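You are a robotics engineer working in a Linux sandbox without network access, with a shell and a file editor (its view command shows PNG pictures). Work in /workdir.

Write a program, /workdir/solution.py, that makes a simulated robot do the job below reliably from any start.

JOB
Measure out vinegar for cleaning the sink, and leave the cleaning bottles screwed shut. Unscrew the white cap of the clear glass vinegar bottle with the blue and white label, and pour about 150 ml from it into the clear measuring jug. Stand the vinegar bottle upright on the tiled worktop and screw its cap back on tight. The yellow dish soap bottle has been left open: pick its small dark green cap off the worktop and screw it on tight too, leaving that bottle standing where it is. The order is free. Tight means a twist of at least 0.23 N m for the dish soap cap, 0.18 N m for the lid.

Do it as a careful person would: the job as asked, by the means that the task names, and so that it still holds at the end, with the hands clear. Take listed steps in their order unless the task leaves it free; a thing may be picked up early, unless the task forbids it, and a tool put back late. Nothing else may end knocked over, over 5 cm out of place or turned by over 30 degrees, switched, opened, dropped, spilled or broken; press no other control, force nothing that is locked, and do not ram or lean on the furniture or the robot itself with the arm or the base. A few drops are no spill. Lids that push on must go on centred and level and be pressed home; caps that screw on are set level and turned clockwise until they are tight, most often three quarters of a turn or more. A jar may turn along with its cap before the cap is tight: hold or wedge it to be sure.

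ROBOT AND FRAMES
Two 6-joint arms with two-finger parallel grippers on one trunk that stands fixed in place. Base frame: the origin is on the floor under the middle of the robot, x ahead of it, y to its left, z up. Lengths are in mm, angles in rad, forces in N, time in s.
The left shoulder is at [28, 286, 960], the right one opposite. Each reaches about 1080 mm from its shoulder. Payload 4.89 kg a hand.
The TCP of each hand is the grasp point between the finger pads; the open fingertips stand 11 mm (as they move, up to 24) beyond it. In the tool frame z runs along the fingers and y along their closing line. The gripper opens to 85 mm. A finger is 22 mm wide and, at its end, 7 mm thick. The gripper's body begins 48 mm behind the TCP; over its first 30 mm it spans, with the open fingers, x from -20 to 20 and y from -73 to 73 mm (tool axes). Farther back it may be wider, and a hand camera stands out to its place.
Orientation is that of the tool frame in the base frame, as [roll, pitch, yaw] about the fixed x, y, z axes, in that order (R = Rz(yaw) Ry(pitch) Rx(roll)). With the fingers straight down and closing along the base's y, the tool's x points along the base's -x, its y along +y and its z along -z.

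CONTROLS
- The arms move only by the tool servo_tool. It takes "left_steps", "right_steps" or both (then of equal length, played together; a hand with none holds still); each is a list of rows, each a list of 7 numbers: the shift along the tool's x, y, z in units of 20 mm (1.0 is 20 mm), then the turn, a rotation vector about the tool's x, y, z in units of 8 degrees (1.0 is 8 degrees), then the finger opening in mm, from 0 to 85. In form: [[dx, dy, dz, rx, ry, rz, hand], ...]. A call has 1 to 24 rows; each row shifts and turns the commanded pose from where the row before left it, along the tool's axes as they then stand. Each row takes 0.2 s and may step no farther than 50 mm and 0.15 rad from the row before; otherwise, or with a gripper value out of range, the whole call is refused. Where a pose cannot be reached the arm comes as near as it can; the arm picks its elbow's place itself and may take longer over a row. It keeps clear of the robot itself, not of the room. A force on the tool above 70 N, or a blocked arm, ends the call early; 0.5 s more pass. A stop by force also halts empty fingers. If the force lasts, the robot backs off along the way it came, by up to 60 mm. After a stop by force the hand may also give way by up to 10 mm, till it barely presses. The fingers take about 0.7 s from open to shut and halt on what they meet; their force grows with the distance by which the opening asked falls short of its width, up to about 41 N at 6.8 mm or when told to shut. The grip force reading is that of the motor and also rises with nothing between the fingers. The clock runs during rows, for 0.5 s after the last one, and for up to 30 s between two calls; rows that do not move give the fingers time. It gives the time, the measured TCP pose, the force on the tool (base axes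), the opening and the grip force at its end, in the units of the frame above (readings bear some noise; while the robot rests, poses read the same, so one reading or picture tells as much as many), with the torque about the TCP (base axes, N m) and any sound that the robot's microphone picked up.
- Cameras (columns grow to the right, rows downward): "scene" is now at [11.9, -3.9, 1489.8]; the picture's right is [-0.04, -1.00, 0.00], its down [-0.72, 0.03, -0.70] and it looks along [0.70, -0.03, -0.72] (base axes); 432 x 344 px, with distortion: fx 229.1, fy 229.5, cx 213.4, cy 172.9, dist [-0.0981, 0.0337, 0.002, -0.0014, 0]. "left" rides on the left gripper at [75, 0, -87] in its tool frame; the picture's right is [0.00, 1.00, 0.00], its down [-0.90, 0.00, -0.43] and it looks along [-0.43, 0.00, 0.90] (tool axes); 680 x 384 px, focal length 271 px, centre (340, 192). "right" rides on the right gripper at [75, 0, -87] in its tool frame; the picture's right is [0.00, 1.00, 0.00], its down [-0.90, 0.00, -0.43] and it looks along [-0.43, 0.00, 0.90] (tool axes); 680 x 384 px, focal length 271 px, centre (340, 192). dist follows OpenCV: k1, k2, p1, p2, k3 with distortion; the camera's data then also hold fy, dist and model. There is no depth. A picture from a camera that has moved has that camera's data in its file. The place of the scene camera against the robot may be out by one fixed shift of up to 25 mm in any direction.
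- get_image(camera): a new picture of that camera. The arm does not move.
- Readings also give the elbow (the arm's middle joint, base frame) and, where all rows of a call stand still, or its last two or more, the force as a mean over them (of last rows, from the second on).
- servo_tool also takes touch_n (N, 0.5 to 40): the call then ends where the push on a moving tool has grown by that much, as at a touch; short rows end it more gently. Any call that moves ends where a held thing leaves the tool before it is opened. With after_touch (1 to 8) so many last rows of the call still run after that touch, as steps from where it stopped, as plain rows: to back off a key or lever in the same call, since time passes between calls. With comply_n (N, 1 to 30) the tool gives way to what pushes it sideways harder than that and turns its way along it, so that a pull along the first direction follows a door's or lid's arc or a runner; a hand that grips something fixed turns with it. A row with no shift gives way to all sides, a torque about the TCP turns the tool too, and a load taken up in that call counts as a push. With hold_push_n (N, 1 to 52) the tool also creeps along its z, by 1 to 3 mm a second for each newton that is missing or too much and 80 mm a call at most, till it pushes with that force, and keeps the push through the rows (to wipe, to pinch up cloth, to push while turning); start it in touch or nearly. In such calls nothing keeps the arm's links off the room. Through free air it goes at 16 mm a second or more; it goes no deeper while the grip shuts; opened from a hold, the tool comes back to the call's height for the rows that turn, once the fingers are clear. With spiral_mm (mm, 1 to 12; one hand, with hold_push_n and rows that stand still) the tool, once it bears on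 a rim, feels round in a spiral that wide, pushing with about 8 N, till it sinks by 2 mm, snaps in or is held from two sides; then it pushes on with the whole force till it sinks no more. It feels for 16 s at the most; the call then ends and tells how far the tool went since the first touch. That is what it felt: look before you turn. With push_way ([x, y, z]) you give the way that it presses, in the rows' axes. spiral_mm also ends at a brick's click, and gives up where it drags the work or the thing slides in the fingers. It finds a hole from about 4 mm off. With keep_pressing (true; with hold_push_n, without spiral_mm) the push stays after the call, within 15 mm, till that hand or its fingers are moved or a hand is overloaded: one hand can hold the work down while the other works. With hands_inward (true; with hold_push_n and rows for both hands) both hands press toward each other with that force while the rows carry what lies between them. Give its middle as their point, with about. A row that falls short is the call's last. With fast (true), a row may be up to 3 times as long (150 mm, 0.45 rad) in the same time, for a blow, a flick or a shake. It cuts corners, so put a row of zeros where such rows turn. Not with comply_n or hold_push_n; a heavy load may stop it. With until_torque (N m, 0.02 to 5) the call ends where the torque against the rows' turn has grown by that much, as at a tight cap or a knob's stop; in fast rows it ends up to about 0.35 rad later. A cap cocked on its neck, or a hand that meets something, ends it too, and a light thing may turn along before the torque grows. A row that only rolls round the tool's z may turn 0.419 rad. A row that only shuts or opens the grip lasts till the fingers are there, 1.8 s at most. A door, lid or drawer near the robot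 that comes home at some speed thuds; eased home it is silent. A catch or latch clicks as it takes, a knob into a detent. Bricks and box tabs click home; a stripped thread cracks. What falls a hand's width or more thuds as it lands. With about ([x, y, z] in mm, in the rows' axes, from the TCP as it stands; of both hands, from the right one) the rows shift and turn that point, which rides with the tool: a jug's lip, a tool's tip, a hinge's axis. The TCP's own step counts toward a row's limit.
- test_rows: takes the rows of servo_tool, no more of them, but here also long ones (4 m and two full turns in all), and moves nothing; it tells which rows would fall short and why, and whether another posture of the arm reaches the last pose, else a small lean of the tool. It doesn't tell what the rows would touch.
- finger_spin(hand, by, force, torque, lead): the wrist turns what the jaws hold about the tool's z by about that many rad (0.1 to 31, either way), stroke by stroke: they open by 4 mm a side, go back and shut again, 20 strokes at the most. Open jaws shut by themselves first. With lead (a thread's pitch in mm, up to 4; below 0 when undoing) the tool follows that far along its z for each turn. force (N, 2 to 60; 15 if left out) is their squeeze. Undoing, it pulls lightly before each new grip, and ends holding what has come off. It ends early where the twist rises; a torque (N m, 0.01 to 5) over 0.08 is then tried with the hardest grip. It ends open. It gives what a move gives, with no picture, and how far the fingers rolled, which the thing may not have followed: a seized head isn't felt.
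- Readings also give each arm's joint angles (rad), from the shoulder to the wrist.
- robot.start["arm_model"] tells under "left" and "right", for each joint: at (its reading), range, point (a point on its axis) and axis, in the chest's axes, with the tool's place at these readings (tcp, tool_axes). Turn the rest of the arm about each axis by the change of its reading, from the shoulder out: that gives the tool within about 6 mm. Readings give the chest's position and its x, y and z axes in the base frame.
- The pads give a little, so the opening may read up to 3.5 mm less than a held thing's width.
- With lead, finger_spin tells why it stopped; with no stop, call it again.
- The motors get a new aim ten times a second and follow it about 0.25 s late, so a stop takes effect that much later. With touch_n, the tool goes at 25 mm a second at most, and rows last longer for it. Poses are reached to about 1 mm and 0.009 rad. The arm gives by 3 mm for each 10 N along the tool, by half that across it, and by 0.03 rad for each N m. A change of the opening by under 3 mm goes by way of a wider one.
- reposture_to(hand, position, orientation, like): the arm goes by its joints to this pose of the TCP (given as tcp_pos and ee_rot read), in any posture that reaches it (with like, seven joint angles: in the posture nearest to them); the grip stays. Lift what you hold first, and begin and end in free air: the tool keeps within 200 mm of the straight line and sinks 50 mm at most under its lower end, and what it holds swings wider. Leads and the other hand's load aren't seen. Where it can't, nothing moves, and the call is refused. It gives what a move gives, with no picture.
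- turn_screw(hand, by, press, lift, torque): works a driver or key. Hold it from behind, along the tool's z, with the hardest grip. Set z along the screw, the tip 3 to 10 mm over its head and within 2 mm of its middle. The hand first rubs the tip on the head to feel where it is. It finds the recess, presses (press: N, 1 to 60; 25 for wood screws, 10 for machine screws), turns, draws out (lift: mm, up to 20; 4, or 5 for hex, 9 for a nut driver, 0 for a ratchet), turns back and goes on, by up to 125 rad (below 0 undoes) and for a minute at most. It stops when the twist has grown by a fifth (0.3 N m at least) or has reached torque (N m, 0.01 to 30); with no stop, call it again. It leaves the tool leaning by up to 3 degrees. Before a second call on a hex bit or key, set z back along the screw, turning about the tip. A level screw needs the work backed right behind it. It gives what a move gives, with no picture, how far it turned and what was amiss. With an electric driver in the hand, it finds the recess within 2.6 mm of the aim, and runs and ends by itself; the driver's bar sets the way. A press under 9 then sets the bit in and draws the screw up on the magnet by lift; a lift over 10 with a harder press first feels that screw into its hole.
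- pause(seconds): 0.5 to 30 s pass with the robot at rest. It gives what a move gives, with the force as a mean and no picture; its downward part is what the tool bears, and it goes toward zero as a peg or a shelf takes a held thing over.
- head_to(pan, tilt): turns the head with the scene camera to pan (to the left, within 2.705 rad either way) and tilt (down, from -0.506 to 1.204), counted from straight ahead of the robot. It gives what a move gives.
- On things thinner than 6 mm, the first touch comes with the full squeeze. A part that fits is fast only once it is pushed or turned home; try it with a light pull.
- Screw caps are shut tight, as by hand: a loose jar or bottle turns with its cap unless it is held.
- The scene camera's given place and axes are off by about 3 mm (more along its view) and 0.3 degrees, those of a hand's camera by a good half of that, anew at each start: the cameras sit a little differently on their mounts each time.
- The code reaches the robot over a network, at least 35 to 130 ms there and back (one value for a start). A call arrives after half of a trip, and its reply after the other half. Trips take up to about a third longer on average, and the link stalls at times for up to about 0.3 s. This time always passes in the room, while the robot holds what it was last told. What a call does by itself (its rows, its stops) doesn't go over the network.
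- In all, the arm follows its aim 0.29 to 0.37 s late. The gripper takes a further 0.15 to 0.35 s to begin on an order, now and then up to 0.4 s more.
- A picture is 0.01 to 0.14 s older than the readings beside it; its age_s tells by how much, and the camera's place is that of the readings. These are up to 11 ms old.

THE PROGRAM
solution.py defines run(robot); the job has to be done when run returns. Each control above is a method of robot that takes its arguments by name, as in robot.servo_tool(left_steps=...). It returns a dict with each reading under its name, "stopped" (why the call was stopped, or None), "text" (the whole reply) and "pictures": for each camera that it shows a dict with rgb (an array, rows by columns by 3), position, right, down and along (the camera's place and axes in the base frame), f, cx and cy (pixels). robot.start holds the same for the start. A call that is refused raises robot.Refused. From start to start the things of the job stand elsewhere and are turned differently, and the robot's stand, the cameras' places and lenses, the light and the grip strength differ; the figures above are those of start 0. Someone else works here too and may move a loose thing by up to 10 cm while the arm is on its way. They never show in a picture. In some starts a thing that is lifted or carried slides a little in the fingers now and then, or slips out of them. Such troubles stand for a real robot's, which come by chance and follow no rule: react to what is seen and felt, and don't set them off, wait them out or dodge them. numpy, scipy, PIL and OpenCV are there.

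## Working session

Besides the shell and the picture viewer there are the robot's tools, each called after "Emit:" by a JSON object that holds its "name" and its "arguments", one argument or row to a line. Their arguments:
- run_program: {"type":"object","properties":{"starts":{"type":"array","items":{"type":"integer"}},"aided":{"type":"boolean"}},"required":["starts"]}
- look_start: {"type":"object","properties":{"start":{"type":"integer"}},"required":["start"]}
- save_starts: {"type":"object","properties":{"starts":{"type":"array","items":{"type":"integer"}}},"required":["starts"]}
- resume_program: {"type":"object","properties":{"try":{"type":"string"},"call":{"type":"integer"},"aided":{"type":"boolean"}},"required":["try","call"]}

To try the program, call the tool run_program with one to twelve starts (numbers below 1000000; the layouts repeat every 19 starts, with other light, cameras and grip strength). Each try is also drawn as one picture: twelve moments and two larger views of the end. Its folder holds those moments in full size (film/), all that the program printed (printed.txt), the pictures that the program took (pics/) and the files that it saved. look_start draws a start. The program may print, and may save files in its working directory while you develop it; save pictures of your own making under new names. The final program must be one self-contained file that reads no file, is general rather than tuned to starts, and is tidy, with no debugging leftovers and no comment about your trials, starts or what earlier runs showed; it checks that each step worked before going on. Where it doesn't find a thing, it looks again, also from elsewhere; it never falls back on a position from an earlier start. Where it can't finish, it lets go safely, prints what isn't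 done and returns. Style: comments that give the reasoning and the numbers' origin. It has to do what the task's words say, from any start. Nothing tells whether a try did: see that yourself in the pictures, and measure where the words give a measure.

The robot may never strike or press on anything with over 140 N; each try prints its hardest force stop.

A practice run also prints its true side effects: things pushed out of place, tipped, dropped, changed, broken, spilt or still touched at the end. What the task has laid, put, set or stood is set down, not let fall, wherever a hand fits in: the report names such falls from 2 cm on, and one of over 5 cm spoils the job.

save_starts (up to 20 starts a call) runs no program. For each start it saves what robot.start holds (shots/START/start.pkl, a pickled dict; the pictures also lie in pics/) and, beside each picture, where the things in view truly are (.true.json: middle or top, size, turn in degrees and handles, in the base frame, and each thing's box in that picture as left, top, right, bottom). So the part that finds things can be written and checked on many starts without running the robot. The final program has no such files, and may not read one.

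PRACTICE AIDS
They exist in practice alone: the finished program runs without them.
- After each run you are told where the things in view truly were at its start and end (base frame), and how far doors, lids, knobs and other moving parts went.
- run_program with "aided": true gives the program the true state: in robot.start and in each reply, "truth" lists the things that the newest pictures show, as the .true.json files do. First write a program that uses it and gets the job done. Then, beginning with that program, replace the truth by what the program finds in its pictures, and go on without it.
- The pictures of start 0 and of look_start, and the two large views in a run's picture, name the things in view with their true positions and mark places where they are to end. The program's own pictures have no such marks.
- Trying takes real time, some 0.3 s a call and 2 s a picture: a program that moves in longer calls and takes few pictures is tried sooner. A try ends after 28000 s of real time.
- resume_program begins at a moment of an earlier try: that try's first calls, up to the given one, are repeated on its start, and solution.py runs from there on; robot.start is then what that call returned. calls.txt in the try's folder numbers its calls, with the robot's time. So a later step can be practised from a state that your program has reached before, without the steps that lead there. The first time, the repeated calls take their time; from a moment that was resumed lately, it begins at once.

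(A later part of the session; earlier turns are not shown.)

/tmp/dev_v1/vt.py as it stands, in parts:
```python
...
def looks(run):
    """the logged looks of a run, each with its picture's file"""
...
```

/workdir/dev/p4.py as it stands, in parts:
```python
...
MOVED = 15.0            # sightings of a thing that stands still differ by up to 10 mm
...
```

```bash
cd /workdir; cat > dev/seatsum.sh <<'E'
#!/bin/sh
for r in "$@"; do echo "## $r"; grep -E 'SEAT|nudge|over [TF]|Trouble|Poured|CRASH|MOVED|SHIFTED|reach [0-9]' $r/printed.txt | sed 's/  */ /g' | awk '/nudge/{gsub(/[\[\]]/," "); printf "(%s %s %s) ", $2, $3, $4; next} /^ over/{printf "%s ", $0; next} {print}' | cut -c1-170; done
E
chmod +x dev/seatsum.sh; dev/seatsum.sh runs/040*
```

```text
## runs/040_start150
 reach 24.0 0.44 [-0.3 -0.4 24.2]
(0.2 2.9 2.2) (-0.3 -2.1 -0.2)  over True 10.9 [ 0.6 -1. ] SEAT white cap 0.0 True [ 0. -1. 114.] 0
 reach 24.0 0.46 [-0.1 -0.1 23.9]
(-0.1 0.1 0.1) (-0. -0.2 0.)  over False -0.4 [-1.5 -1.3] SEAT white cap 2.0 False [ -2. 0. 125.] 0
(0.3 1.7 -0.5) (-0.4 -2.4 -0.2)  over True 11.4 [ 0. -0.9] SEAT white cap 2.0 True [ 0. 0. 114.] 0
 reach 24.0 0.4 [-0.2 0.2 23.5]
(0. 0. 0.2) (-0.1 0.2 0.1)  over False -0.3 [-1. -0.6] SEAT white cap 3.5 False [ -6. 0. 125.] 0
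(0.2 1.4 0.1) (-0.4 -2.2 -0.2)  over True 10.7 [ 1.5 -4.6] SEAT white cap 3.5 True [ -1. -1. 114.] 1
 reach 24.5 0.45 [-0.3 -0.2 24.6]
(0.1 0.3 -0.) (0.1 -0. 0.2)  over False 0.4 [-0.6 -0.1] SEAT white cap 2.5 False [ 0. -3. 125.] 0
(0.6 1.6 0.) (-0.1 -2.2 -0.1)  over True 11.1 [0.6 2.1] SEAT white cap 2.5 True [ 1. 0. 114.] 0
 reach 26.0 0.55 [-0.5 0.1 26. ]
(0.4 3.1 1.4) (0.4 -3.5 0.3)  over True 9.5 [ 0.5 -0.7] SEAT green cap 0.0 True [ 0. -1. 91.] 0
 reach 26.0 0.57 [-0.3 0.5 26.4]
(0.1 0.1 0.) (-0. 0. 0.1)  over False -0.3 [-1.4 -0.6] SEAT green cap 2.0 False [ -2. 1. 101.] 0
(-0.4 2.4 0.4) (-0.1 -2.3 -0.)  over True 9.3 [ 0.3 -2.2] SEAT green cap 2.0 True [-1. 0. 91.] 0
 reach 26.0 0.53 [-0.5 0. 26.5]
(0.2 -0. -0.3) (-0.1 0. 0.2)  over False 2.7 [ 0.3 -0.2] SEAT green cap 3.5 False [ 1. 2. 98.] 0
(6.8 6.5 0.7) (5.3 1.4 -0.2)  over True 8.8 [-6.7 -1.4] SEAT green cap 3.5 True [-4. 0. 91.] 2
 reach 26.5 0.58 [-0.2 0.2 26.2]
(0.9 3. 1.1) (-0.6 -3.6 0.6)  over True 9.7 [ 0.6 -0.8] SEAT green cap 2.5 True [-1. 0. 92.] 1
Poured 150 ml by weight. All done.
## runs/040_start152
 reach 24.5 0.37 [ 0.9 -0. 24.9]
(-0. -0.3 -0.1) (-0.1 -0.1 0.2)  over False 0.0 [-0.2 -0.7] SEAT white cap 0.0 False [ 1. -2. 125.] 0
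(0.4 2.1 -0.) (-0.3 -1.4 0.2)  over True 11.4 [-1.2 1.8] SEAT white cap 0.0 True [ 0. 0. 114.] 0
 reach 24.5 0.35 [ 1.1 -0.5 24.9]
(0.1 3.7 1.8) (-0.6 -1.3 0.)  over True 11.6 [-1.1 -0.8] SEAT white cap 2.0 True [ -1. -1. 114.] 0
 reach 24.5 0.34 [ 1.2 -0.1 24.4]
(-0.1 0.2 0.1) (0.4 0.2 0.1)  over False 0.4 [-1.1 -1. ] SEAT white cap 3.5 False [ 4. -2. 125.] 1
(-0.6 2.2 0.2) (-0.4 -2.6 -0.2)  over True 11.2 [-4.4 1.6] SEAT white cap 3.5 True [ 1. 0. 114.] 0
 reach 24.5 0.33 [ 1.6 0.1 24.2]
(0.1 0.3 0.1) (-0. 0.2 0.2)  over False 0.0 [-0.7 -0. ] SEAT white cap 2.5 False [ 3. -3. 125.] 0
(0.3 1.5 -0.3) (-0.4 -1.8 0.)  over True 11.5 [-3.8 3.7] SEAT white cap 2.5 True [ 0. 0. 114.] 0
 SHIFTED 179 vinegar bottle 1 True 0.5 [646.1 304.3] err [-2.9 11.3] 
 reach 26.5 0.5 [ 1.4 0.2 26.4]
(0. 0.1 0.1) (-0.1 -0.2 -0.2)  over False 0.3 [-0.6 -0.2] SEAT green cap 0.0 False [ 1. -2. 101.] 0
(-0.3 2.3 -0.5) (-0.7 -2.1 -0.)  over True 10.0 [-1.9 1.8] SEAT green cap 0.0 True [ 0. 0. 91.] 0
 reach 26.0 0.45 [ 1.6 0.2 26.4]
(-0.1 -0. 0.) (0.1 0.1 -0.1)  over False -0.2 [-0.5 -0.4] SEAT green cap 2.0 False [ 0. -4. 101.] 0
(-0.2 1.8 -0.3) (-0.2 -2.4 0.1)  over True 9.5 [0.2 3.7] SEAT green cap 2.0 True [ 0. 0. 91.] 0
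 reach 26.0 0.47 [ 1.5 0.2 26.5]
(0. 0.3 0.) (0.2 -0.1 0.1)  over False 4.5 [ 0. -0.7] SEAT green cap 3.5 False [ 0. 1. 96.] 0
(-0.4 4.7 -0.4) (-0.4 -2.4 0.4)  over True 9.6 [-0.5 -1.7] SEAT green cap 3.5 True [ 0. 0. 91.] 0
 reach 26.0 0.44 [ 1.2 -0.4 26.5]
(1.2 4.3 -0.7) (0.6 -2.5 -0.3)  over True 9.7 [-0.3 -0.6] SEAT green cap 2.5 True [ 0. 0. 91.] 0
Poured 150 ml by weight. All done.
## runs/040_start157
 reach 27.0 0.64 [ 0.6 0.4 25.2]
(-0.5 3.2 0.8) (-0.1 -3.2 0.5)  over True 12.9 [-0.4 -0.2] SEAT white cap 0.0 True [ -1. 0. 114.] 0
 reach 27.0 0.61 [ 0.9 0.2 25.1]
(0.1 -0.1 0.1) (-0.1 -0.1 0.)  over False 1.2 [ 0.3 -0.8] SEAT white cap 2.0 False [ -2. 0. 125.] 0
(0.3 2.7 0.3) (-0.6 -2.2 -0.1)  over True 12.7 [ 2.9 -0.8] SEAT white cap 2.0 True [ 1. 0. 114.] 0
 reach 27.0 0.66 [ 0.7 0.3 25.7]
(-0.2 -0.2 0.) (-0.1 -0.1 0.1)  over False 1.2 [-0.5 -0.5] SEAT white cap 3.5 False [ 1. -3. 125.] 1
(0.8 2.3 0.1) (-0.1 -2.1 -0.)  over True 12.7 [-1.3 2.7] SEAT white cap 3.5 True [ 1. 0. 114.] 0
 reach 26.5 0.58 [ 0.7 -0.5 25.2]
(-0.1 0.1 0.) (-0.1 -0. -0.1)  over False 5.0 [-1. -0.1] SEAT white cap 2.5 False [ 0. 1. 121.] 0
(-6.4 -2.5 1.7) (-5.8 -6.9 2.1)  over True 11.9 [ 0. -5.] SEAT white cap 2.5 True [ 0. -2. 114.] 1
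 reach 24.5 0.55 [-0.4 0.1 24.8]
(1.3 3.4 1.5) (0.8 -2.8 2.4)  over True 8.8 [ 0.3 -0.5] SEAT green cap 0.0 True [ 0. 0. 91.] 0
 reach 25.0 0.58 [-1.1 -0.1 25.2]
(-0.1 0.2 0.1) (0.1 0.1 0.1)  over False 3.5 [-0. -0.2] SEAT green cap 2.0 False [ 1. 2. 97.] 0
(-1.8 7.3 0.2) (-2. 2.1 2.)  over True 9.6 [-0. -0.7] SEAT green cap 2.0 True [ 1. 1. 91.] 1
SEAT trouble the top of the dish soap bottle is not to be seen
Trouble: the top of the dish soap bottle is not to be seen
MOVED 270 measuring jug [500.0, -349.0, 975.0] [466.0, -390.0, 975.0]
 SHIFTED 271 measuring jug 1 True 0.39 [ 469.5 -375.5] err [-0.1 -0.1] (None, -104.0)
 reach 16.0 0.59 [ 0.5 -0.1 15.2]
(0.1 3.3 1.4) (0.4 -3.9 1.3)  over True 10.8 [-0.1 -0.2] SEAT green cap 0.0 True [ 0. 0. 91.] 0
 reach 15.5 0.63 [ 1. 0.1 14.6]
(1.2 5.5 -0.4) (0.5 -3. 0.2)  over True 10.0 [-1. -1.2] SEAT green cap 2.0 True [ 1. 0. 91.] 0
 reach 15.5 0.62 [ 0.2 -0.3 15.2]
(-0.1 0.1 0.3) (1.2 -4.1 0.5)  over True 0.5 [1.2 0. ] SEAT green cap 3.5 True [ 1. -4. 101.] 0
 reach 15.5 0.67 [ 1. -0.6 15.5]
(-0. 0.2 0.) (0. 0.1 -0.1)  over False 0.3 [-0.8 -0.1] SEAT green cap 2.5 False [ -3. 1. 101.] 0
(-0.4 1.9 0.3) (-0.6 -2.6 0.)  over True 10.1 [ 1.3 -1.5] SEAT green cap 2.5 True [ 0. 1. 91.] 0
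Poured 150 ml by weight. All done.
## runs/040_start164
 reach 29.5 0.6 [-0.1 -0.4 25.6]
(-0.7 2.5 0.6) (-1.6 -1.7 -0.2)  over True 15.5 [-0.7 0.5] SEAT white cap 0.0 True [ 0. -1. 114.] 0
 reach 28.5 0.57 [-0.3 0. 25.4]
(-0.3 1.4 -0.8) (0. -3.6 0.3)  over True 14.5 [ 0.4 -0.9] SEAT white cap 2.0 True [ 0. 0. 114.] 0
 reach 28.5 0.56 [ 0. 0. 26.]
(0. -0.1 0.1) (0.1 0.2 -0.3)  over False 3.1 [ 0.3 -1.5] SEAT white cap 3.5 False [ -1. -6. 125.] 1
(-1.5 1.5 -0.6) (-0.1 -2.2 -0.2)  over True 14.7 [1.1 4.8] SEAT white cap 3.5 True [ 0. 0. 114.] 0
 reach 27.0 0.43 [ 0.1 -0.1 25.2]
(0.1 -0.2 0.) (0.2 0.1 0.2)  over False 1.3 [ 0. -1.6] SEAT white cap 2.5 False [ 3. -2. 125.] 0
(0.1 2.5 0.) (0.7 -2. 0.2)  over True 13.0 [-2.7 0.3] SEAT white cap 2.5 True [ 0. 0. 114.] 0
 reach 26.0 0.53 [ 0.3 -0.2 25. ]
(-1.2 3.7 -0.7) (-0.2 -3.9 2.)  over True 10.9 [-0.4 1. ] SEAT green cap 0.0 True [ 0. -1. 91.] 0
 reach 26.0 0.56 [-0.1 0.3 25.1]
(0.2 -0. 0.2) (0.1 -0.2 -0.)  over False 1.0 [0.6 0.3] SEAT green cap 2.0 False [ 2. -3. 101.] 0
(0.1 1.8 -0.3) (1. -2.7 0.1)  over True 10.6 [-1. 2.8] SEAT green cap 2.0 True [ 0. 0. 91.] 0
 reach 25.0 0.62 [-0.3 -0. 21.9]
(-0.1 0.1 0.1) (-0.3 -0.2 -0.)  over False 2.9 [-1.4 -0.9] SEAT green cap 3.5 False [ -3. 0. 101.] 1
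(-0.8 3.3 0.7) (0.9 -2.3 0.1)  over True 12.8 [ 0.8 -2.4] SEAT green cap 3.5 True [ 0. 0. 91.] 0
 reach 24.0 0.66 [ 0.2 -0.5 22.1]
(0.1 0.3 0.1) (-0.4 -2.8 -2.3)  over True 2.1 [-1.1 -0.6] SEAT green cap 2.5 True [ 2. -3. 101.] 0
Trouble: the thread of the green cap has not taken
 reach 33.5 0.57 [ 0.2 -0. 33.9]
(-2.9 3.9 -1.8) (-0.2 -4.7 0.4)  over True 10.0 [-1.4 0.5] SEAT green cap 0.0 True [-1. -1. 91.] 0
SEAT trouble the green cap does not sit straight in the fingers
SEAT trouble the green cap does not sit straight in the fingers
Trouble: the green cap does not sit straight in the fingers
SEAT trouble the top of the dish soap bottle is not to be seen
SEAT trouble the top of the dish soap bottle is not to be seen
SEAT trouble the top of the dish soap bottle is not to be seen
Trouble: the top of the dish soap bottle is not to be seen
Poured 150 ml by weight. Not done: the dish soap bottle is not screwed shut
## runs/040_start168
 reach 25.5 0.48 [-1. 0.5 25.5]
(-0.1 4.2 1.1) (-0.5 -2.6 -0.4)  over True 11.2 [0.5 0.2] SEAT white cap 0.0 True [ 0. 0. 114.] 1
 reach 25.5 0.49 [-0.6 0.1 25.8]
(0.2 -0. 0.1) (-0.2 0.1 -0.1)  over False -0.2 [-0.5 -0.6] SEAT white cap 2.0 False [ -2. 1. 125.] 1
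(-0.2 2.4 -0.2) (-0.4 -2.3 -0.2)  over True 11.2 [ 0.4 -3. ] SEAT white cap 2.0 True [ 0. -1. 114.] 0
 reach 25.5 0.48 [-0.6 0.1 25.6]
(-0.1 0. 0.2) (-0.1 0. -0.1)  over False -0.1 [ 0.2 -1.6] SEAT white cap 3.5 False [ -4. -3. 125.] 1
(-0.7 1.3 -0.2) (-0.2 -2.3 -0.3)  over True 11.2 [4.2 0.2] SEAT white cap 3.5 True [ 0. -1. 114.] 0
 reach 26.0 0.46 [-0.5 0.2 26.2]
(0.1 -0. 0.1) (-0.1 0.1 0.)  over False 0.5 [ 0. -0.] SEAT white cap 2.5 False [ -2. -2. 125.] 1
(-0.2 1.6 0.3) (0.1 -2.2 0.2)  over True 11.7 [2.6 1.2] SEAT white cap 2.5 True [ 0. 0. 114.] 0
 reach 27.5 0.56 [ 0.8 0.4 25.6]
(-0.7 5.5 1.1) (1.1 -4.6 0.)  over True 11.2 [-0.9 -0.5] SEAT green cap 0.0 True [-1. -1. 91.] 0
 reach 27.5 0.57 [ 0.7 -0.4 26.3]
(0.2 0.1 0.2) (-0. 0.1 0.1)  over False 1.7 [-0.2 -0.9] SEAT green cap 2.0 False [ -2. -2. 101.] 0
(-0.5 3.5 0.6) (-0.2 -2.6 0.1)  over True 11.3 [2.1 0.4] SEAT green cap 2.0 True [ 0. 0. 91.] 0
 reach 28.0 0.5 [ 0.9 -0.7 25.5]
(-0. -0.1 -0.2) (0. -0.1 0.3)  over False 6.2 [-0.1 -1.2] SEAT green cap 3.5 False [ 0. 2. 97.] 0
(-0.3 4.6 1.2) (0.1 -1.5 0.)  over True 11.4 [-1.2 -7.7] SEAT green cap 3.5 True [ 0. -2. 91.] 1
 reach 27.5 0.58 [ 0.6 -0.3 25.9]
(2.2 1.7 1.7) (2.6 -7.7 2.3)  over True 11.1 [3. 0.3] SEAT green cap 2.5 True [ 0. -1. 91.] 0
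Poured 150 ml by weight. All done.
## runs/040_start170
 reach 27.5 0.48 [ 1.9 0.2 24.4]
(-0.1 0.1 -0.) (0.2 -0. 0.1)  over False 2.4 [ 0.4 -0.7] SEAT white cap 0.0 False [ 1. -2. 125.] 0
(0.1 1.9 -0.1) (-0.2 -2.5 -0.1)  over True 13.9 [-1.3 0.7] SEAT white cap 0.0 True [ 1. 1. 114.] 1
 reach 28.0 0.45 [ 1.2 0.4 24.9]
(0. 0.1 -0.) (0.1 0.1 0.1)  over False 3.1 [-0. -0.2] SEAT white cap 2.0 False [ 1. -3. 125.] 1
(-0.1 -0.2 0.2) (0.1 0.1 -0.)  over False 3.1 [ 5.9 -3.4] SEAT white cap 2.0 False [ 8. -6. 125.] 1
SEAT trouble the white cap does not go over the neck
 reach 27.5 0.42 [ 1.8 0.2 24.9]
(0.2 -0. -0.1) (-0. -0.1 -0.)  over False 2.8 [-0.9 -0.4] SEAT white cap 3.5 False [ 4. 0. 125.] 1
(0.1 2.3 0.2) (-0.7 -2.7 -0.2)  over True 13.8 [-5.2 -0.8] SEAT white cap 3.5 True [ 0. 0. 114.] 0
 reach 28.0 0.47 [ 1.2 0.7 25.2]
(-1. 4. 1.5) (0.3 -2.8 0.2)  over True 14.4 [-0.2 -1.1] SEAT white cap 2.5 True [ 0. 0. 114.] 0
 reach 25.5 0.64 [ 0.2 0.5 25.2]
(0.1 4.1 -1.1) (-0.3 -3. -0.2)  over True 10.5 [-0.6 -0.7] SEAT green cap 0.0 True [ 0. 0. 91.] 0
 reach 24.0 0.67 [ 0.4 -0.1 23.1]
(0. 2.7 2.5) (-0.2 -3.7 -0.2)  over True 10.5 [ 0.2 -0. ] SEAT green cap 2.0 True [-1. 0. 91.] 0
 reach 24.5 0.68 [ 0.7 -0.1 23.7]
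(0. -0.1 0.1) (-0.1 0.1 0.2)  over False 1.2 [-0.7 -0.4] SEAT green cap 3.5 False [ 2. 0. 101.] 0
(-0. 1.7 0.) (-0.4 -2.6 -0.2)  over True 11.0 [-2.8 -0.2] SEAT green cap 3.5 True [ 0. 0. 91.] 0
 reach 22.5 0.66 [ 0.7 -0.1 20.6]
(-0. 2.2 1.1) (0. 0.1 0.)  over True 1.7 [-0.7 -2. ] SEAT green cap 2.5 True [ 2. -3. 101.] 0
Poured 150 ml by weight. All done.
```

```bash
cd /workdir && grep -v '^ *$' runs/040_start157/printed.txt | awk '/grasp_dish/{f=1} f' | grep -v nudge | head -90 | cut -c1-200; grep -v '^ *$' runs/039_start152/printed.txt | grep -E 'grasp|jug' | cut -c1-200
```

```text
== 177 409.3 grasp_dish soap bottle
   grasp dish soap bottle [[71.   71.67  0.5   0.2 ]]
   loc 180 dish soap bottle 1 True 0.68 [670.5  67.5] err [-1.5 -0.5] 
   loc 183 dish soap bottle 1 True 0.69 [670.5  67. ] err [-1.5 -1. ] 
== 190 433.4 seat_cap
   top dish soap bottle True [[671.2, 68.7], [672.0, 67.7]] err [-0.4  0.2] [[0.64, 0.67], [0.14, 0.15]]
   reach 24.5 0.55 [-0.4  0.1 24.8]
   >> 200 454.6 servo_tool ['stopped in row 11 (left hand): the force on the tool changed by as much as was asked; the commanded ']
   over True 8.8 [ 0.3 -0.5]
SEAT green cap 0.0 True [ 0.  0. 91.] 0
   sunk 8.8 [ 0.3 -0.5]
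== 208 467.6 seat_cap
   top dish soap bottle True [[671.3, 68.7], [670.8, 68.4]] err [-0.9  0.6] [[0.62, 0.69], [0.16, 0.16]]
   reach 25.0 0.58 [-1.1 -0.1 25.2]
   >> 219 490.5 servo_tool ['stopped in row 3 (left hand): the force on the tool changed by as much as was asked; the commanded p']
   over False 3.5 [-0.  -0.2]
SEAT green cap 2.0 False [ 1.  2. 97.] 0
   >> 227 519.4 servo_tool ['the left tool went since the first touch: [3.0, 1.2, 0.1]']
   over True 9.6 [-0.  -0.7]
SEAT green cap 2.0 True [ 1.  1. 91.] 1
   sunk 9.6 [-0.  -0.7]
== 234 530.1 seat_cap
SEAT trouble the top of the dish soap bottle is not to be seen
== 241 547.3 seat_cap
Trouble: the top of the dish soap bottle is not to be seen
== 247 562.9 recover
   >> 248 564.9 servo_tool ['stopped in row 6 (left hand): the force on the tool changed by as much as was asked; the commanded p']
== 258 581.1 search_dish soap cap
   loc 261 green cap 1 False 0.37 [ 718.5 -138.5] err [  45.5 -207.5] 
   loc 261 green cap 1 False 0.37 [ 718.5 -138.5] err [  45.5 -207.5] 
   loc 263 green cap 2 False 0.3 [700.  239.5] err [ 27.  170.5] 
   loc 263 green cap 1 False 0.33 [ 758.5 -419. ] err [  85.5 -488. ] 
   loc 265 green cap 3 False 0.33 [523.5 544.5] err [-149.5  475.5] 
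   loc 265 green cap 1 False 0.38 [654.5 123. ] err [-18.5  54. ] 
   loc 267 green cap 3 False 0.33 [523.5 544.5] err [-149.5  475.5] 
   loc 267 green cap 1 False 0.35 [792. 128.] err [119.  59.] 
   loc 269 green cap 3 False 0.33 [523.5 544.5] err [-149.5  475.5] 
   loc 269 green cap 1 False 0.32 [ 619.5 -443.5] err [ -53.5 -512.5] 
MOVED 270 measuring jug [500.0, -349.0, 975.0] [466.0, -390.0, 975.0]
   SHIFTED 271 measuring jug 1 True 0.39 [ 469.5 -375.5] err [-0.1 -0.1] (None, -104.0)
   loc 271 green cap 3 False 0.35 [792. 128.] err [119.  59.] 
   loc 271 green cap 1 False 0.29 [ 757.5 -361. ] err [  84.5 -430. ] 
== 271 618.0 lay_down
== 271 618.0 grasp_dish soap bottle
   grasp dish soap bottle [[71.   80.87  0.5   0.2 ]]
   loc 275 dish soap bottle 1 True 0.64 [669.8  68.1] err [-3.2 -0.9] 
   loc 278 dish soap bottle 1 True 0.66 [671.3  68.1] err [-1.7 -0.9] 
== 285 648.7 unscrew
   top dish soap bottle False [[673.8, 70.0], [669.8, 69.5]] err [-0.1  0.8] [[0.16, 0.1], [0.73, 0.68]]
   >> 295 679.4 finger_spin ['fingers rolled: -5.411', 'strokes: 2', 'stopped: it has come off its thread and is still held']
   roll 2.714 26.3
== 296 681.7 seat_cap
   top dish soap bottle True [[670.6, 70.8], [673.1, 68.5]] err [-1.1  0.6] [[0.68, 0.7], [0.14, 0.14]]
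   reach 16.0 0.59 [ 0.5 -0.1 15.2]
   >> 307 706.3 servo_tool ['stopped in row 11 (left hand): the force on the tool changed by as much as was asked; the commanded ']
   over True 10.8 [-0.1 -0.2]
SEAT green cap 0.0 True [ 0.  0. 91.] 0
   sunk 10.8 [-0.1 -0.2]
== 315 719.7 seat_cap
   top dish soap bottle True [[671.6, 69.6], [671.8, 69.6]] err [-0.3  0.6] [[0.64, 0.69], [0.15, 0.13]]
   reach 15.5 0.63 [ 1.   0.1 14.6]
   >> 326 742.9 servo_tool ['stopped in row 3 (left hand): the force on the tool changed by as much as was asked; the commanded p']
   over True 10.0 [-1.  -1.2]
SEAT green cap 2.0 True [ 1.  0. 91.] 0
   sunk 10.0 [-1.  -1.2]
== 334 756.1 seat_cap
   top dish soap bottle True [[672.4, 70.0], [672.4, 70.0]] err [-0.6  1. ] [[0.64, 0.67], [0.15, 0.17]]
   reach 15.5 0.62 [ 0.2 -0.3 15.2]
   >> 345 779.1 servo_tool ['stopped in row 3 (left hand): the force on the tool changed by as much as was asked; the commanded p']
   over True 0.5 [1.2 0. ]
SEAT green cap 3.5 True [  1.  -4. 101.] 0
   sunk 0.5 [1.2 0. ]
== 353 792.7 seat_cap
   top dish soap bottle True [[672.2, 70.1], [672.2, 70.1]] err [-0.8  1.1] [[0.63, 0.68], [0.14, 0.11]]
   reach 15.5 0.67 [ 1.  -0.6 15.5]
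   >> 364 815.9 servo_tool ['stopped in row 3 (left hand): the force on the tool changed by as much as was asked; the commanded p']
   over False 0.3 [-0.8 -0.1]
SEAT green cap 2.5 False [ -3.   1. 101.] 0
   >> 372 831.4 servo_tool ['the left tool went since the first touch: [2.0, -1.8, -9.9]', 'stopped in row 8 (left hand): it sank and bears again, or is held from two sides; the commanded pose']
   over True 10.1 [ 1.3 -1.5]
SEAT green cap 2.5 True [ 0.  1. 91.] 0
   sunk 10.1 [ 1.3 -1.5]
== 378 840.3 tighten_cap
   >> 380 848.8 servo_tool ['stopped in row 17 (left hand): the torque grew by the amount asked; the commanded pose is now the me']
   >> 381 861.4 finger_spin ['fingers rolled: 0.14', 'strokes: 2', 'stopped: the twist at the wrist rose to the torque asked for']
   roll -2.185 40.3
   top dish soap bottle False [[670.9, 70.3]] err [-1.1  0.3] [[0.04], [0.68]]
== 393 884.0 recover
== 395 886.2 lay_down
Poured 150 ml by weight. All done.
   loc 8 measuring jug 3 True 0.38 [ 596. -325.] err [1.1 1.5] (258, -105.0)
== 8 13.4 grasp_vinegar bottle
   grasp vinegar bottle [[71.   75.35  0.5   0.2 ]]
== 126 307.6 grasp_dish soap bottle
   grasp dish soap bottle [[13.49  5.24  1.35  0.2 ]]
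```

```bash
cd /workdir && sed -n 125,404p dev/p3.py
```

```text
            for roll in (0.0, math.pi) if either_way else (0.0,):
                via = (a[0] + b[0]) / 2 + bow, rot(UP * roll) @ halfway
                # A row at rest at each corner keeps the arm from cutting it.
                yield [pose for leg in ((start, a), (a, via), (via, b), (b, goal))
                       for pose in between(*leg, 35.0, 0.13) + [leg[1]] * (leg[1] is not via)]


class Room:
    """What stands where, and which ways are free."""

    def __init__(self, hands):
        self.hands = hands
        self.front = self.left_end = None     # x of the worktop's front edge, y of its left end
        self.places = {}                      # thing -> (x, y), for things that stand on the worktop
        self.handle = None                    # the azimuth of the jug's handle, once seen
        self.load = {"left": None, "right": None}   # balls round what a hand carries, in its frame

    def posts(self, without=()):
        """The things on the worktop, as upright cylinders."""
        posts = [(*place, radius, TOP + height) for thing, place in self.places.items()
                 if thing not in without for radius, height in thing.hull]
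        if JUG in self.places and JUG not in without:
            # The handle stands out to 105 mm from the jug's axis and the spout, opposite, to 74.
            # As long as the handle is unseen, it may be on any side.
            sides = np.arange(12) * math.pi / 6 if self.handle is None else [self.handle]
            posts += [(*(self.places[JUG] + out * heading(a)[:2]), radius, TOP + height)
                      for a in sides for out, radius, height in ((83, 22, 135), (-54, 20, 145))]
        return posts

    def balls(self, hand, pose=None, opening=None):
        """Balls round an arm and its load, as it stands now unless a pose is given."""
        pose = self.hands.aim[hand] if pose is None else pose
        balls = arm_balls(hand, pose, self.hands.width(hand) if opening is None else opening)
        return balls if self.load[hand] is None else np.vstack([balls, placed(self.load[hand], pose)])

    def gap(self, hand, poses, without=(), opening=None, alone=False, shy=False):
        """The least clearance of an arm over some poses; minus infinity if one is out of reach.

        If alone, the other arm does not count. If shy, the places of the clutter do.
        """
        if not reaches(hand, poses):
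            return -math.inf
        balls = np.vstack([self.balls(hand, pose, opening) for pose in poses])
        gap = gap_to_posts(balls, self.posts(without))
        if not alone:
            gap = min(gap, gap_between(balls, self.balls(OTHER[hand])))
        if self.front is not None:
            x, y, z, radius = balls.T
            boxes = [[self.left_end - y], [self.front + CUPBOARD_DEPTH - x, CUPBOARD_Z - z]]
            boxes += [[self.front + depth - x, z - TOP - height, self.left_end - length - y]
                      for depth, height, length in CLUTTER if shy]
            gap = min(gap, np.min([np.linalg.norm(np.maximum(box, 0), axis=0) - radius for box in boxes]))
        return gap

    def route(self, hand, goal, without=(), alone=False):
        """Rows' poses to a goal: up, across and down, as low as is amply clear, else the clearest."""
        start = self.hands.aim[hand]
        ends, shy_ends = (self.gap(hand, [start, goal], without, alone=alone, shy=shy) for shy in (False, True))
        shy = shy_ends >= min(ends, SAFE_GAP)
        ends = shy_ends if shy else ends
        low, high = sorted((start[0][2], goal[0][2]))
        levels = [(start[0][2], goal[0][2]), (high, high), (low, low)]
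        levels += [(z, z) for z in (1120.0, 1200.0, 1260.0, 1320.0) if z > low]
        if not shy:      # one end lies among the crockery, so the way across has to be high
            levels = [level for level in levels if min(level) >= min(high, TOP + OVER_ALL)]
        best_gap, best = min(SAFE_GAP, ends - 3), None
        for poses in ways_across(start, goal, levels, either_way=hand == CAP_HAND):
            gap = self.gap(hand, poses, without, alone=alone, shy=shy)
            if AMPLE_GAP > gap > ends - 3:      # no way is wider than its ends, so the rest of it decides
                rest = [p for p in poses if min(np.linalg.norm(p[0] - end[0]) for end in (start, goal)) > 80]
                gap = self.gap(hand, rest, without, alone=alone, shy=shy) if rest else AMPLE_GAP
            if gap >= AMPLE_GAP:
                return poses
            if gap > best_gap:
                best_gap, best = gap, poses
        if best is None:
            raise NoWay(f"no clear way for the {hand} arm")
        return best

    def bare_spots(self, near):
        """Spots on the worktop's front strip, where no crockery is; the nearest first."""
        return sorted((np.array([self.front + depth, y]) for depth in np.arange(90.0, BARE_DEPTH - 50, 35.0)
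                       for y in np.arange(-200.0, self.left_end - 230, 35.0)), key=lambda spot: apart(spot, near))

    def waiting_poses(self, balls):
        """Poses of the cap hand clear of some balls: high up at the worktop's left end or, with a
        cap in it, low over a bare spot, as one would hold a small thing that can roll."""
        points = [above((self.front + depth, self.left_end - aside), height) for depth in (150, 70, -60, -160)
                  for aside in (240, 340) for height in (320, 390, 460)]
        if self.load[CAP_HAND] is not None:
            points = [above(spot, HOVER) for spot in self.bare_spots(self.hands.aim[CAP_HAND][0])[::3]] + points
        poses = []
        for pose in (rolled_down(point, 0.0) for point in points):
            gap = self.gap(CAP_HAND, [pose], shy=True)
            if gap > SAFE_GAP:
                poses.append((min(gap + 20, gap_between(self.balls(CAP_HAND, pose), balls), 50.0), pose))
        return [pose for gap, pose in sorted(poses, key=lambda p: -p[0]) if gap > SAFE_GAP]

    def lookouts(self, place, radius, height):
        """Poses of the cap hand that face a thing: first by how freely they see it, then steep and near."""
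        target = above(place, height / 2)
        points = np.array([above(place, z) + radius * heading(a) for z in (0, height) for a in range(6)])
        hiding = np.vstack([self.balls(BOTTLE_HAND)] + [
            chain(above(spot, 30), above(spot, thing.height - 50), thing.width / 2, 4)
            for thing, spot in self.places.items() if thing in (VINEGAR, SOAP) and apart(spot, place) > 30])
        poses = []
        for yaw in np.arange(-2.4, 1.0, 0.3):
            for lean in (0.35, 0.65, 0.95):
                for distance in (260.0, 340.0):
                    axes = down_axes(yaw, lean)
                    pose = target - distance * axes[:, 2], axes
                    if self.gap(CAP_HAND, [pose], shy=True) > AMPLE_GAP:
                        merit = -hidden(pose[0] + axes @ CAMERA_IN_TOOL, points, hiding).mean()
                        # From full stretch the arm could not rise over things on its way back.
                        merit += 0.1 * reaches(CAP_HAND, [pose], spare=50)
                        poses.append((merit - 0.1 * lean - distance / 2000, pose))
        return [pose for _, pose in sorted(poses, key=lambda p: -p[0])]

    @staticmethod
    def way_in(place, azimuth, dip):
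        """The bottle hand's poses over its stand-off, at it, and round a bottle."""
        grasp = above(place, GRIP_HEIGHT), side_axes(azimuth, dip)
        stand_off = shifted(grasp, -STAND_OFF * heading(azimuth) + 20 * UP)
        return shifted(stand_off, 200 * UP - 30 * heading(azimuth)), stand_off, grasp

    def way_in_poses(self, place, azimuth, dip):
        over, stand_off, grasp = self.way_in(place, azimuth, dip)
        return [over] + between(over, stand_off, 70, 1) + between(stand_off, grasp, 40, 1)

    def side_grasps(self, bottle, without=()):
        """(merit, gap, azimuth, dip) of the free ways to a bottle, the best first.

        Given room, an azimuth near 0.5 rad is best: the wrist is then in the middle of its range.
        """
        ways = []
        for dip in (0.2, 0.05):         # nearly level, the arm reaches 30 mm farther
            for azimuth in np.arange(-0.5, 1.75, 0.05):
                poses = self.way_in_poses(self.places[bottle], azimuth, dip)
                gap = self.gap(BOTTLE_HAND, poses, (bottle, *without), 85.0, alone=True)
                if gap > 0:             # the hand goes in by touch
                    merit = min(gap, 50.0) - 15 * abs(azimuth - 0.5) + 30 * dip
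                    ways.append((merit + 15 * reaches(BOTTLE_HAND, poses, SPARE_REACH), gap, azimuth, dip))
        return sorted(ways, reverse=True)

    def way_down(self, place, cap, lean=0.0):
        """(gap, axes) for the cap hand to go straight down to the worktop, rolled as little as may be."""
        ways = []
        for roll in np.linspace(-2.6, 2.6, 17):
            axes = rolled_down(above(place, 0), roll)[1] @ rot([0.0, lean, 0.0])
            poses = [(above(place, z), axes) for z in np.linspace(skimming_height(axes), OVER_ALL, 6)]
            gap, shy_gap = (min(AMPLE_GAP, self.gap(CAP_HAND, poses, (cap,), CAP_OPENING, shy=shy))
                            for shy in (False, True))
            ways.append((gap + shy_gap / 4 - abs(roll), gap, axes))
        return max(ways, key=lambda way: way[0])[1:]

    def cap_place(self, cap, lean, keep_free, for_turning):
        """(place, axes) to lay the held cap down at: the nearest spot with a hand's room all round."""
        posts = self.posts(without=(cap,)) + [(*place, VINEGAR.width / 2) for place in keep_free]
        best_gap, best = SAFE_GAP, None
        for spot in self.bare_spots(self.hands.aim[CAP_HAND][0]):
            gap = min([(apart(spot, post) - post[2] - 45.0) / 2 for post in posts] + [AMPLE_GAP])
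            if gap > best_gap and not (for_turning and self.turning_yaw(spot, cap) is None):
                ways = [self.way_down(spot, cap, some) for some in dict.fromkeys((lean, 0.0))]
                gap = min([gap] + [way[0] for way in ways])
                if gap > best_gap:
                    best_gap, best = gap, (spot, ways[0][1])
        if best is None:
            raise NoWay(f"there is no room to lay the {cap.name} down")
        return best

    @staticmethod
    def quarter_turn(place, yaw, heights):
        """The cap hand's poses that tip a cap by 90 degrees about its middle, which is at the
        first of the heights before and at the second after.

        The hand leans from 50 degrees with its camera up to 40 with it down. On the way the cap
        is lifted by 10 mm, so that its corners clear the worktop.
        """
        axes = [down_axes(yaw, lean) for lean in np.radians(np.linspace(-50, 40, 14))]
        middle = sum(end[2] * (height - skimming_height(end)) for end, height in zip((axes[0], axes[-1]), heights))
        poses = [(above(place, z) - a @ middle, a) for z, a in zip(np.linspace(*heights, len(axes)), axes)]
        return poses[:1] + [shifted(pose, 10 * UP) for pose in poses] + poses[-1:]

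    def turning_yaw(self, place, cap):
        """The yaw at which the cap hand has the most room to turn a cap over at a place, or None."""
        best_gap, best = SAFE_GAP, None
        if place[0] > self.front + 60:
            for yaw in sorted(np.arange(-3.0, 3.1, 0.25), key=abs):
                poses = self.quarter_turn(place, yaw, (cap.width / 2,) * 2)[::3]
                poses += [shifted(poses[end], rise * UP) for end in (0, -1) for rise in (100, 200)]
                gap = min(self.gap(CAP_HAND, poses, (cap,), CAP_OPENING, shy=True), 20.0)
                if gap > best_gap:
                    best_gap, best = gap, yaw
        return best

    def cap_hand_gap(self, place, spare_reach):
        """The cap hand's clearance while it looks at and turns the vinegar bottle's cap at a place."""
        poses = [rolled_down(above(place, VINEGAR.height + rise), roll)
                 for rise in (10.0, LOOK_RISE) for roll in (-2.4, -0.8, 0.8, 2.4)]
        if not reaches(CAP_HAND, poses, spare_reach):
            return -math.inf
        return self.gap(CAP_HAND, poses, (VINEGAR,), 50.0, alone=True)

    def later_ways(self):
        """For the soap bottle and each loose cap, the ways to it as (worth in mm of room, balls)."""
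        choices = []
        if SOAP in self.places:
            # Far round to the left, the wrist comes near its singular posture.
            choices.append([(gap - 40 * max(0.0, azimuth - 1.0), BOTTLE_HAND, 85.0,
                             self.way_in_poses(self.places[SOAP], azimuth, dip))
                            for _, gap, azimuth, dip in self.side_grasps(SOAP, without=(VINEGAR,))])
        for cap in {WHITE_CAP, GREEN_CAP} & self.places.keys():
            ways = [[rolled_down(above(self.places[cap], 25), roll)] for roll in (-2.4, -0.8, 0.8, 2.4)]
            choices.append([(0.0, CAP_HAND, CAP_OPENING, poses) for poses in ways
                            if self.gap(CAP_HAND, poses, (cap, VINEGAR), CAP_OPENING, alone=True) > SAFE_GAP])
        return [[(worth + max(0.0, AMPLE_GAP - max(way[0] for way in ways)),
                  np.vstack([arm_balls(hand, pose, opening) for pose in poses]))
                 for worth, hand, opening, poses in ways] for ways in choices if ways]

    def vinegar_place(self, near, dip):
        """(place, azimuth) to stand the vinegar bottle at, as near to a given place as may be.

        Both hands have to get at it there, and it should leave a way to each later target free.
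        """
        later_ways, others = self.later_ways(), self.posts(without=(VINEGAR,))
        best_gap, best = SAFE_GAP, None
        for spot in [near] * bool(near[0] > self.front + 70) + self.bare_spots(near):
            hull = [(*spot, radius, TOP + height) for radius, height in VINEGAR.hull]
            # 90 mm round its axis leave room for a gripper at it or at its neighbour.
            gap = min([apart(spot, post) - post[2] - 90.0 for post in others] + [AMPLE_GAP])
            for ways in later_ways:
                if gap > best_gap:
                    left = max(min(worth, gap_to_posts(balls, hull) - 10) for worth, balls in ways)
                    gap = min(gap, max(left, SAFE_GAP + 1))      # at worst, it has to stand somewhere
            if gap > best_gap:
                gap = min(gap, self.cap_hand_gap(spot, 2 * SPARE_REACH))
            for azimuth in (0.5, 0.7, 0.3, 0.9, 0.1, 1.1, -0.1):
                if gap > best_gap:
                    poses = self.way_in_poses(spot, azimuth, dip)
                    lifted = shifted(poses[-1], 130 * UP)
                    own = min(gap, self.gap(BOTTLE_HAND, poses + [lifted], (VINEGAR,), 85.0, alone=True))
                    if not reaches(BOTTLE_HAND, poses, SPARE_REACH):
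                        own = min(own, 2 * SAFE_GAP)
                    if own > best_gap:
                        best_gap, best = own, (spot, azimuth)
        if best is None:
            raise NoWay("no free place for the vinegar bottle")
        return best

    @staticmethod
    def pouring_pose(jug, azimuth, side, tilt, mouth, upright):
        """The bottle hand's pose with the bottle tilted toward the jug (side 1: to the right).

        mouth is the bottle's mouth and upright its axes when standing, both in the tool's frame.
        Level, the mouth is 42 mm over the rim, which the body (33 mm) then clears, and 15 mm
        short of the jug's axis, as the stream falls forward. Less tilted, it is higher, so that
        the bottle's foot stays over the rim.
        """
        lean = max(0.0, math.cos(tilt))
        axes = rot(heading(azimuth) * side * tilt) @ rot(UP * azimuth) @ upright.T
        back = side * heading(azimuth + math.pi / 2) * (15 + 130 * lean ** 3)
        return above(jug, JUG.height + 42 + 215 * lean) + back - axes @ mouth, axes

    def pouring_way(self, mouth, upright):
        """(azimuth, side) with the most room for the whole tilt."""
        ways = []
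        for side in (1, -1):
            for azimuth in np.arange(-0.6, 1.3, 0.15):
                poses = [self.pouring_pose(self.places[JUG], azimuth, side, tilt, mouth, upright)
                         for tilt in np.linspace(0, math.radians(STEEPEST), 9)]
                gap = min(self.gap(BOTTLE_HAND, poses, (JUG,), alone=True),
                          self.gap(BOTTLE_HAND, poses, alone=True) + 45)
                # The bottle's foot stays over the worktop's bare front part.
                foot = poses[-1][0] + poses[-1][1] @ (mouth - VINEGAR.height * upright[:, 2])
                deep = max(0.0, foot[0] - self.front - BARE_DEPTH)
                if gap > 20:
                    ways.append((min(gap, 50.0) - 10 * abs(azimuth - 0.2) + 5 * side - deep / 5, azimuth, side))
        if not ways:
            raise NoWay("no room to pour into the jug")
        return max(ways)[1:]
```

```bash
cd /workdir && python3 - <<'E'
import json
for l in open('runs/040_start157/looks.jsonl'):
    d=json.loads(l)
    if 230<d['n']<280:
        j=d['truth'].get('measuring jug'); c=d['truth']['dish soap cap']; print(d['n'],d['tag'],d['cam'],d['pose']['left'][0],[round(r[2],2) for r in d['pose']['left'][1]],d['pose']['right'][0],j['centre'],c['centre'],d['truth']['dish soap bottle']['centre'],d['width'])
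E
ls runs/040_start157/ runs/040_start157/film; grep -v '^ *$' runs/040_start164/printed.txt | awk '/has not taken/{f=1} f' | grep -v nudge | head -60 | cut -c1-200
```

```text
233 seat_cap left [672.8, 68.9, 1104.4] [0.0, -0.0, -1.0] [670.1, 66.5, 985.2] [500.0, -349.0, 975.0] [673.0, 69.0, 1087.0] [672.0, 68.0, 996.0] {'left': 26.6, 'right': 59.3}
237 seat_cap left [674.7, 70.5, 1149.3] [0.01, -0.0, -1.0] [671.2, 68.5, 1000.4] [500.0, -349.0, 975.0] [675.0, 71.0, 1131.0] [674.0, 70.0, 1042.0] {'left': 26.6, 'right': 57.9}
240 seat_cap left [674.7, 70.3, 1150.2] [0.01, 0.01, -1.0] [671.5, 67.8, 998.4] [500.0, -349.0, 975.0] [675.0, 70.0, 1131.0] [674.0, 69.0, 1040.0] {'left': 26.6, 'right': 57.9}
244 seat_cap left [674.6, 70.3, 1150.1] [0.01, -0.0, -1.0] [671.2, 68.4, 999.1] [500.0, -349.0, 975.0] [675.0, 70.0, 1130.0] [673.0, 70.0, 1041.0] {'left': 26.6, 'right': 57.9}
247 seat_cap left [674.6, 70.7, 1151.2] [0.01, 0.01, -1.0] [671.2, 67.7, 997.6] [500.0, -349.0, 975.0] [675.0, 70.0, 1130.0] [673.0, 69.0, 1039.0] {'left': 26.6, 'right': 57.9}
258 recover right [671.8, 70.2, 1205.1] [0.01, 0.01, -1.0] [339.3, -232.3, 1272.8] [500.0, -349.0, 975.0] [673.0, 69.0, 1087.0] [673.0, 69.0, 996.0] {'left': 54.9, 'right': 85.2}
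261 search_dish soap cap left [666.3, 159.2, 1153.2] [0.03, -0.33, -0.94] [339.4, -232.2, 1272.8] [500.0, -349.0, 975.0] [673.0, 69.0, 1087.0] [673.0, 69.0, 996.0] {'left': 54.9, 'right': 85.2}
263 search_dish soap cap left [583.5, 70.6, 1151.8] [0.35, 0.0, -0.94] [339.4, -232.3, 1272.8] [500.0, -349.0, 975.0] [673.0, 69.0, 1087.0] [673.0, 69.0, 996.0] {'left': 54.9, 'right': 85.2}
265 search_dish soap cap left [474.7, 397.6, 1153.1] [0.29, -0.19, -0.94] [339.4, -232.2, 1272.8] [500.0, -349.0, 975.0] [673.0, 69.0, 1087.0] [673.0, 69.0, 996.0] {'left': 54.9, 'right': 85.2}
267 search_dish soap cap left [462.4, 93.1, 1150.2] [0.33, -0.09, -0.94] [339.4, -232.3, 1272.8] [500.0, -349.0, 975.0] [673.0, 69.0, 1087.0] [673.0, 69.0, 996.0] {'left': 54.9, 'right': 85.2}
269 search_dish soap cap left [567.2, -125.8, 1150.3] [-0.07, -0.33, -0.94] [339.1, -232.2, 1273.0] [500.0, -349.0, 975.0] [673.0, 69.0, 1087.0] [673.0, 69.0, 996.0] {'left': 54.9, 'right': 85.2}
271 search_dish soap cap left [535.6, -334.9, 1111.0] [0.04, -0.6, -0.8] [339.1, -232.2, 1273.0] [466.0, -390.0, 975.0] [673.0, 69.0, 1087.0] [673.0, 69.0, 996.0] {'left': 54.9, 'right': 85.2}
275 grasp_dish soap bottle right [548.3, 386.2, 1221.2] [0.01, 0.01, -1.0] [544.8, 0.6, 1216.9] [466.0, -390.0, 975.0] [673.0, 69.0, 1087.0] [673.0, 69.0, 996.0] {'left': 54.9, 'right': 85.2}
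276 grasp_dish soap bottle left [548.3, 386.2, 1221.2] [0.01, 0.01, -1.0] [544.8, 0.6, 1216.9] [466.0, -390.0, 975.0] [673.0, 69.0, 1087.0] [673.0, 69.0, 996.0] {'left': 54.9, 'right': 85.2}
278 grasp_dish soap bottle right [548.4, 386.2, 1221.2] [0.01, 0.01, -1.0] [572.8, 15.5, 1017.9] [466.0, -390.0, 975.0] [673.0, 69.0, 1087.0] [673.0, 69.0, 996.0] {'left': 54.9, 'right': 85.2}
runs/040_start157/:
calls.txt
film
film.png
looks.jsonl
pics
printed.txt
solution.py

runs/040_start157/film:
00_0s.png
01_41s.png
02_88s.png
03_119s.png
04_154s.png
05_194s.png
06_264s.png
07_338s.png
08_438s.png
09_547s.png
10_720s.png
11_889s.png
Trouble: the thread of the green cap has not taken
== 277 608.6 recover
== 285 625.7 lay_down
   capplace [625. 255.]
   >> 288 637.8 servo_tool ['stopped in row 12 (left hand): the force on the tool changed by as much as was asked; the commanded ']
== 291 641.9 pick_up_dish soap cap
   loc 293 green cap 1 True 0.68 [629. 254.] err [ 2. -2.] 
   loc 295 green cap 1 True 0.68 [628. 255.] err [ 1. -1.] 
   hollow False 0.18 0
== 300 658.1 grasp_dish soap bottle
   grasp dish soap bottle [[27.64 23.14  1.3   0.05]]
   loc 303 dish soap bottle 1 True 0.66 [769.5 266.5] err [ 1.5 -2.5] 
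   loc 306 dish soap bottle 1 True 0.7 [769. 267.] err [ 1. -2.] 
== 313 684.2 seat_cap
   top dish soap bottle True [[773.0, 268.2], [774.2, 267.4]] err [ 0.6 -1.2] [[0.6, 0.47], [0.09, 0.06]]
   reach 33.5 0.57 [ 0.2 -0.  33.9]
   >> 323 705.2 servo_tool ['stopped in row 11 (left hand): the force on the tool changed by as much as was asked; the commanded ']
   over True 10.0 [-1.4  0.5]
SEAT green cap 0.0 True [-1. -1. 91.] 0
   sunk 10.0 [-1.4  0.5]
== 331 718.9 seat_cap
   top dish soap bottle True [[773.1, 267.3], [791.9, 269.5]] err [ 9.5 -0.6] [[0.55, 0.17], [0.1, 0.23]]
SEAT trouble the green cap does not sit straight in the fingers
== 338 736.0 seat_cap
   top dish soap bottle True [[783.2, 268.1], [783.0, 268.9]] err [10.1 -0.5] [[0.68, 0.18], [0.11, 0.23]]
SEAT trouble the green cap does not sit straight in the fingers
== 345 753.1 seat_cap
   top dish soap bottle True [[782.9, 268.4], [783.2, 267.6]] err [10.1 -1. ] [[0.66, 0.15], [0.11, 0.21]]
Trouble: the green cap does not sit straight in the fingers
== 351 768.9 recover
== 359 785.9 lay_down
   capplace [695. 150.]
   >> 362 797.6 servo_tool ['stopped in row 7 (left hand): the force on the tool changed by as much as was asked; the commanded p']
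== 365 801.7 pick_up_dish soap cap
   loc 367 green cap 1 True 0.71 [705. 151.] err [12.  2.] 
   loc 369 green cap 1 True 0.71 [704.  151.5] err [11.   2.5] 
   hollow False 0.1 0
== 376 820.4 grasp_dish soap bottle
   grasp dish soap bottle [[21.59 16.34  1.25  0.05]]
   loc 379 dish soap bottle 1 True 0.65 [773.6 265.3] err [ 0.6 -3.7] 
   loc 382 dish soap bottle 1 True 0.7 [773.6 266.3] err [ 0.6 -2.7] 
== 389 846.6 seat_cap
SEAT trouble the top of the dish soap bottle is not to be seen
== 395 860.1 seat_cap
SEAT trouble the top of the dish soap bottle is not to be seen
== 402 877.3 seat_cap
SEAT trouble the top of the dish soap bottle is not to be seen
== 409 894.5 seat_cap
Trouble: the top of the dish soap bottle is not to be seen
== 415 910.2 recover
== 423 927.2 recover
== 424 930.9 lay_down
   capplace [625. 255.]
   >> 427 943.6 servo_tool ['stopped in row 14 (left hand): the force on the tool changed by as much as was asked; the commanded ']
Poured 150 ml by weight. Not done: the dish soap bottle is not screwed shut
cpu 30 calls 431 time 951.6
```

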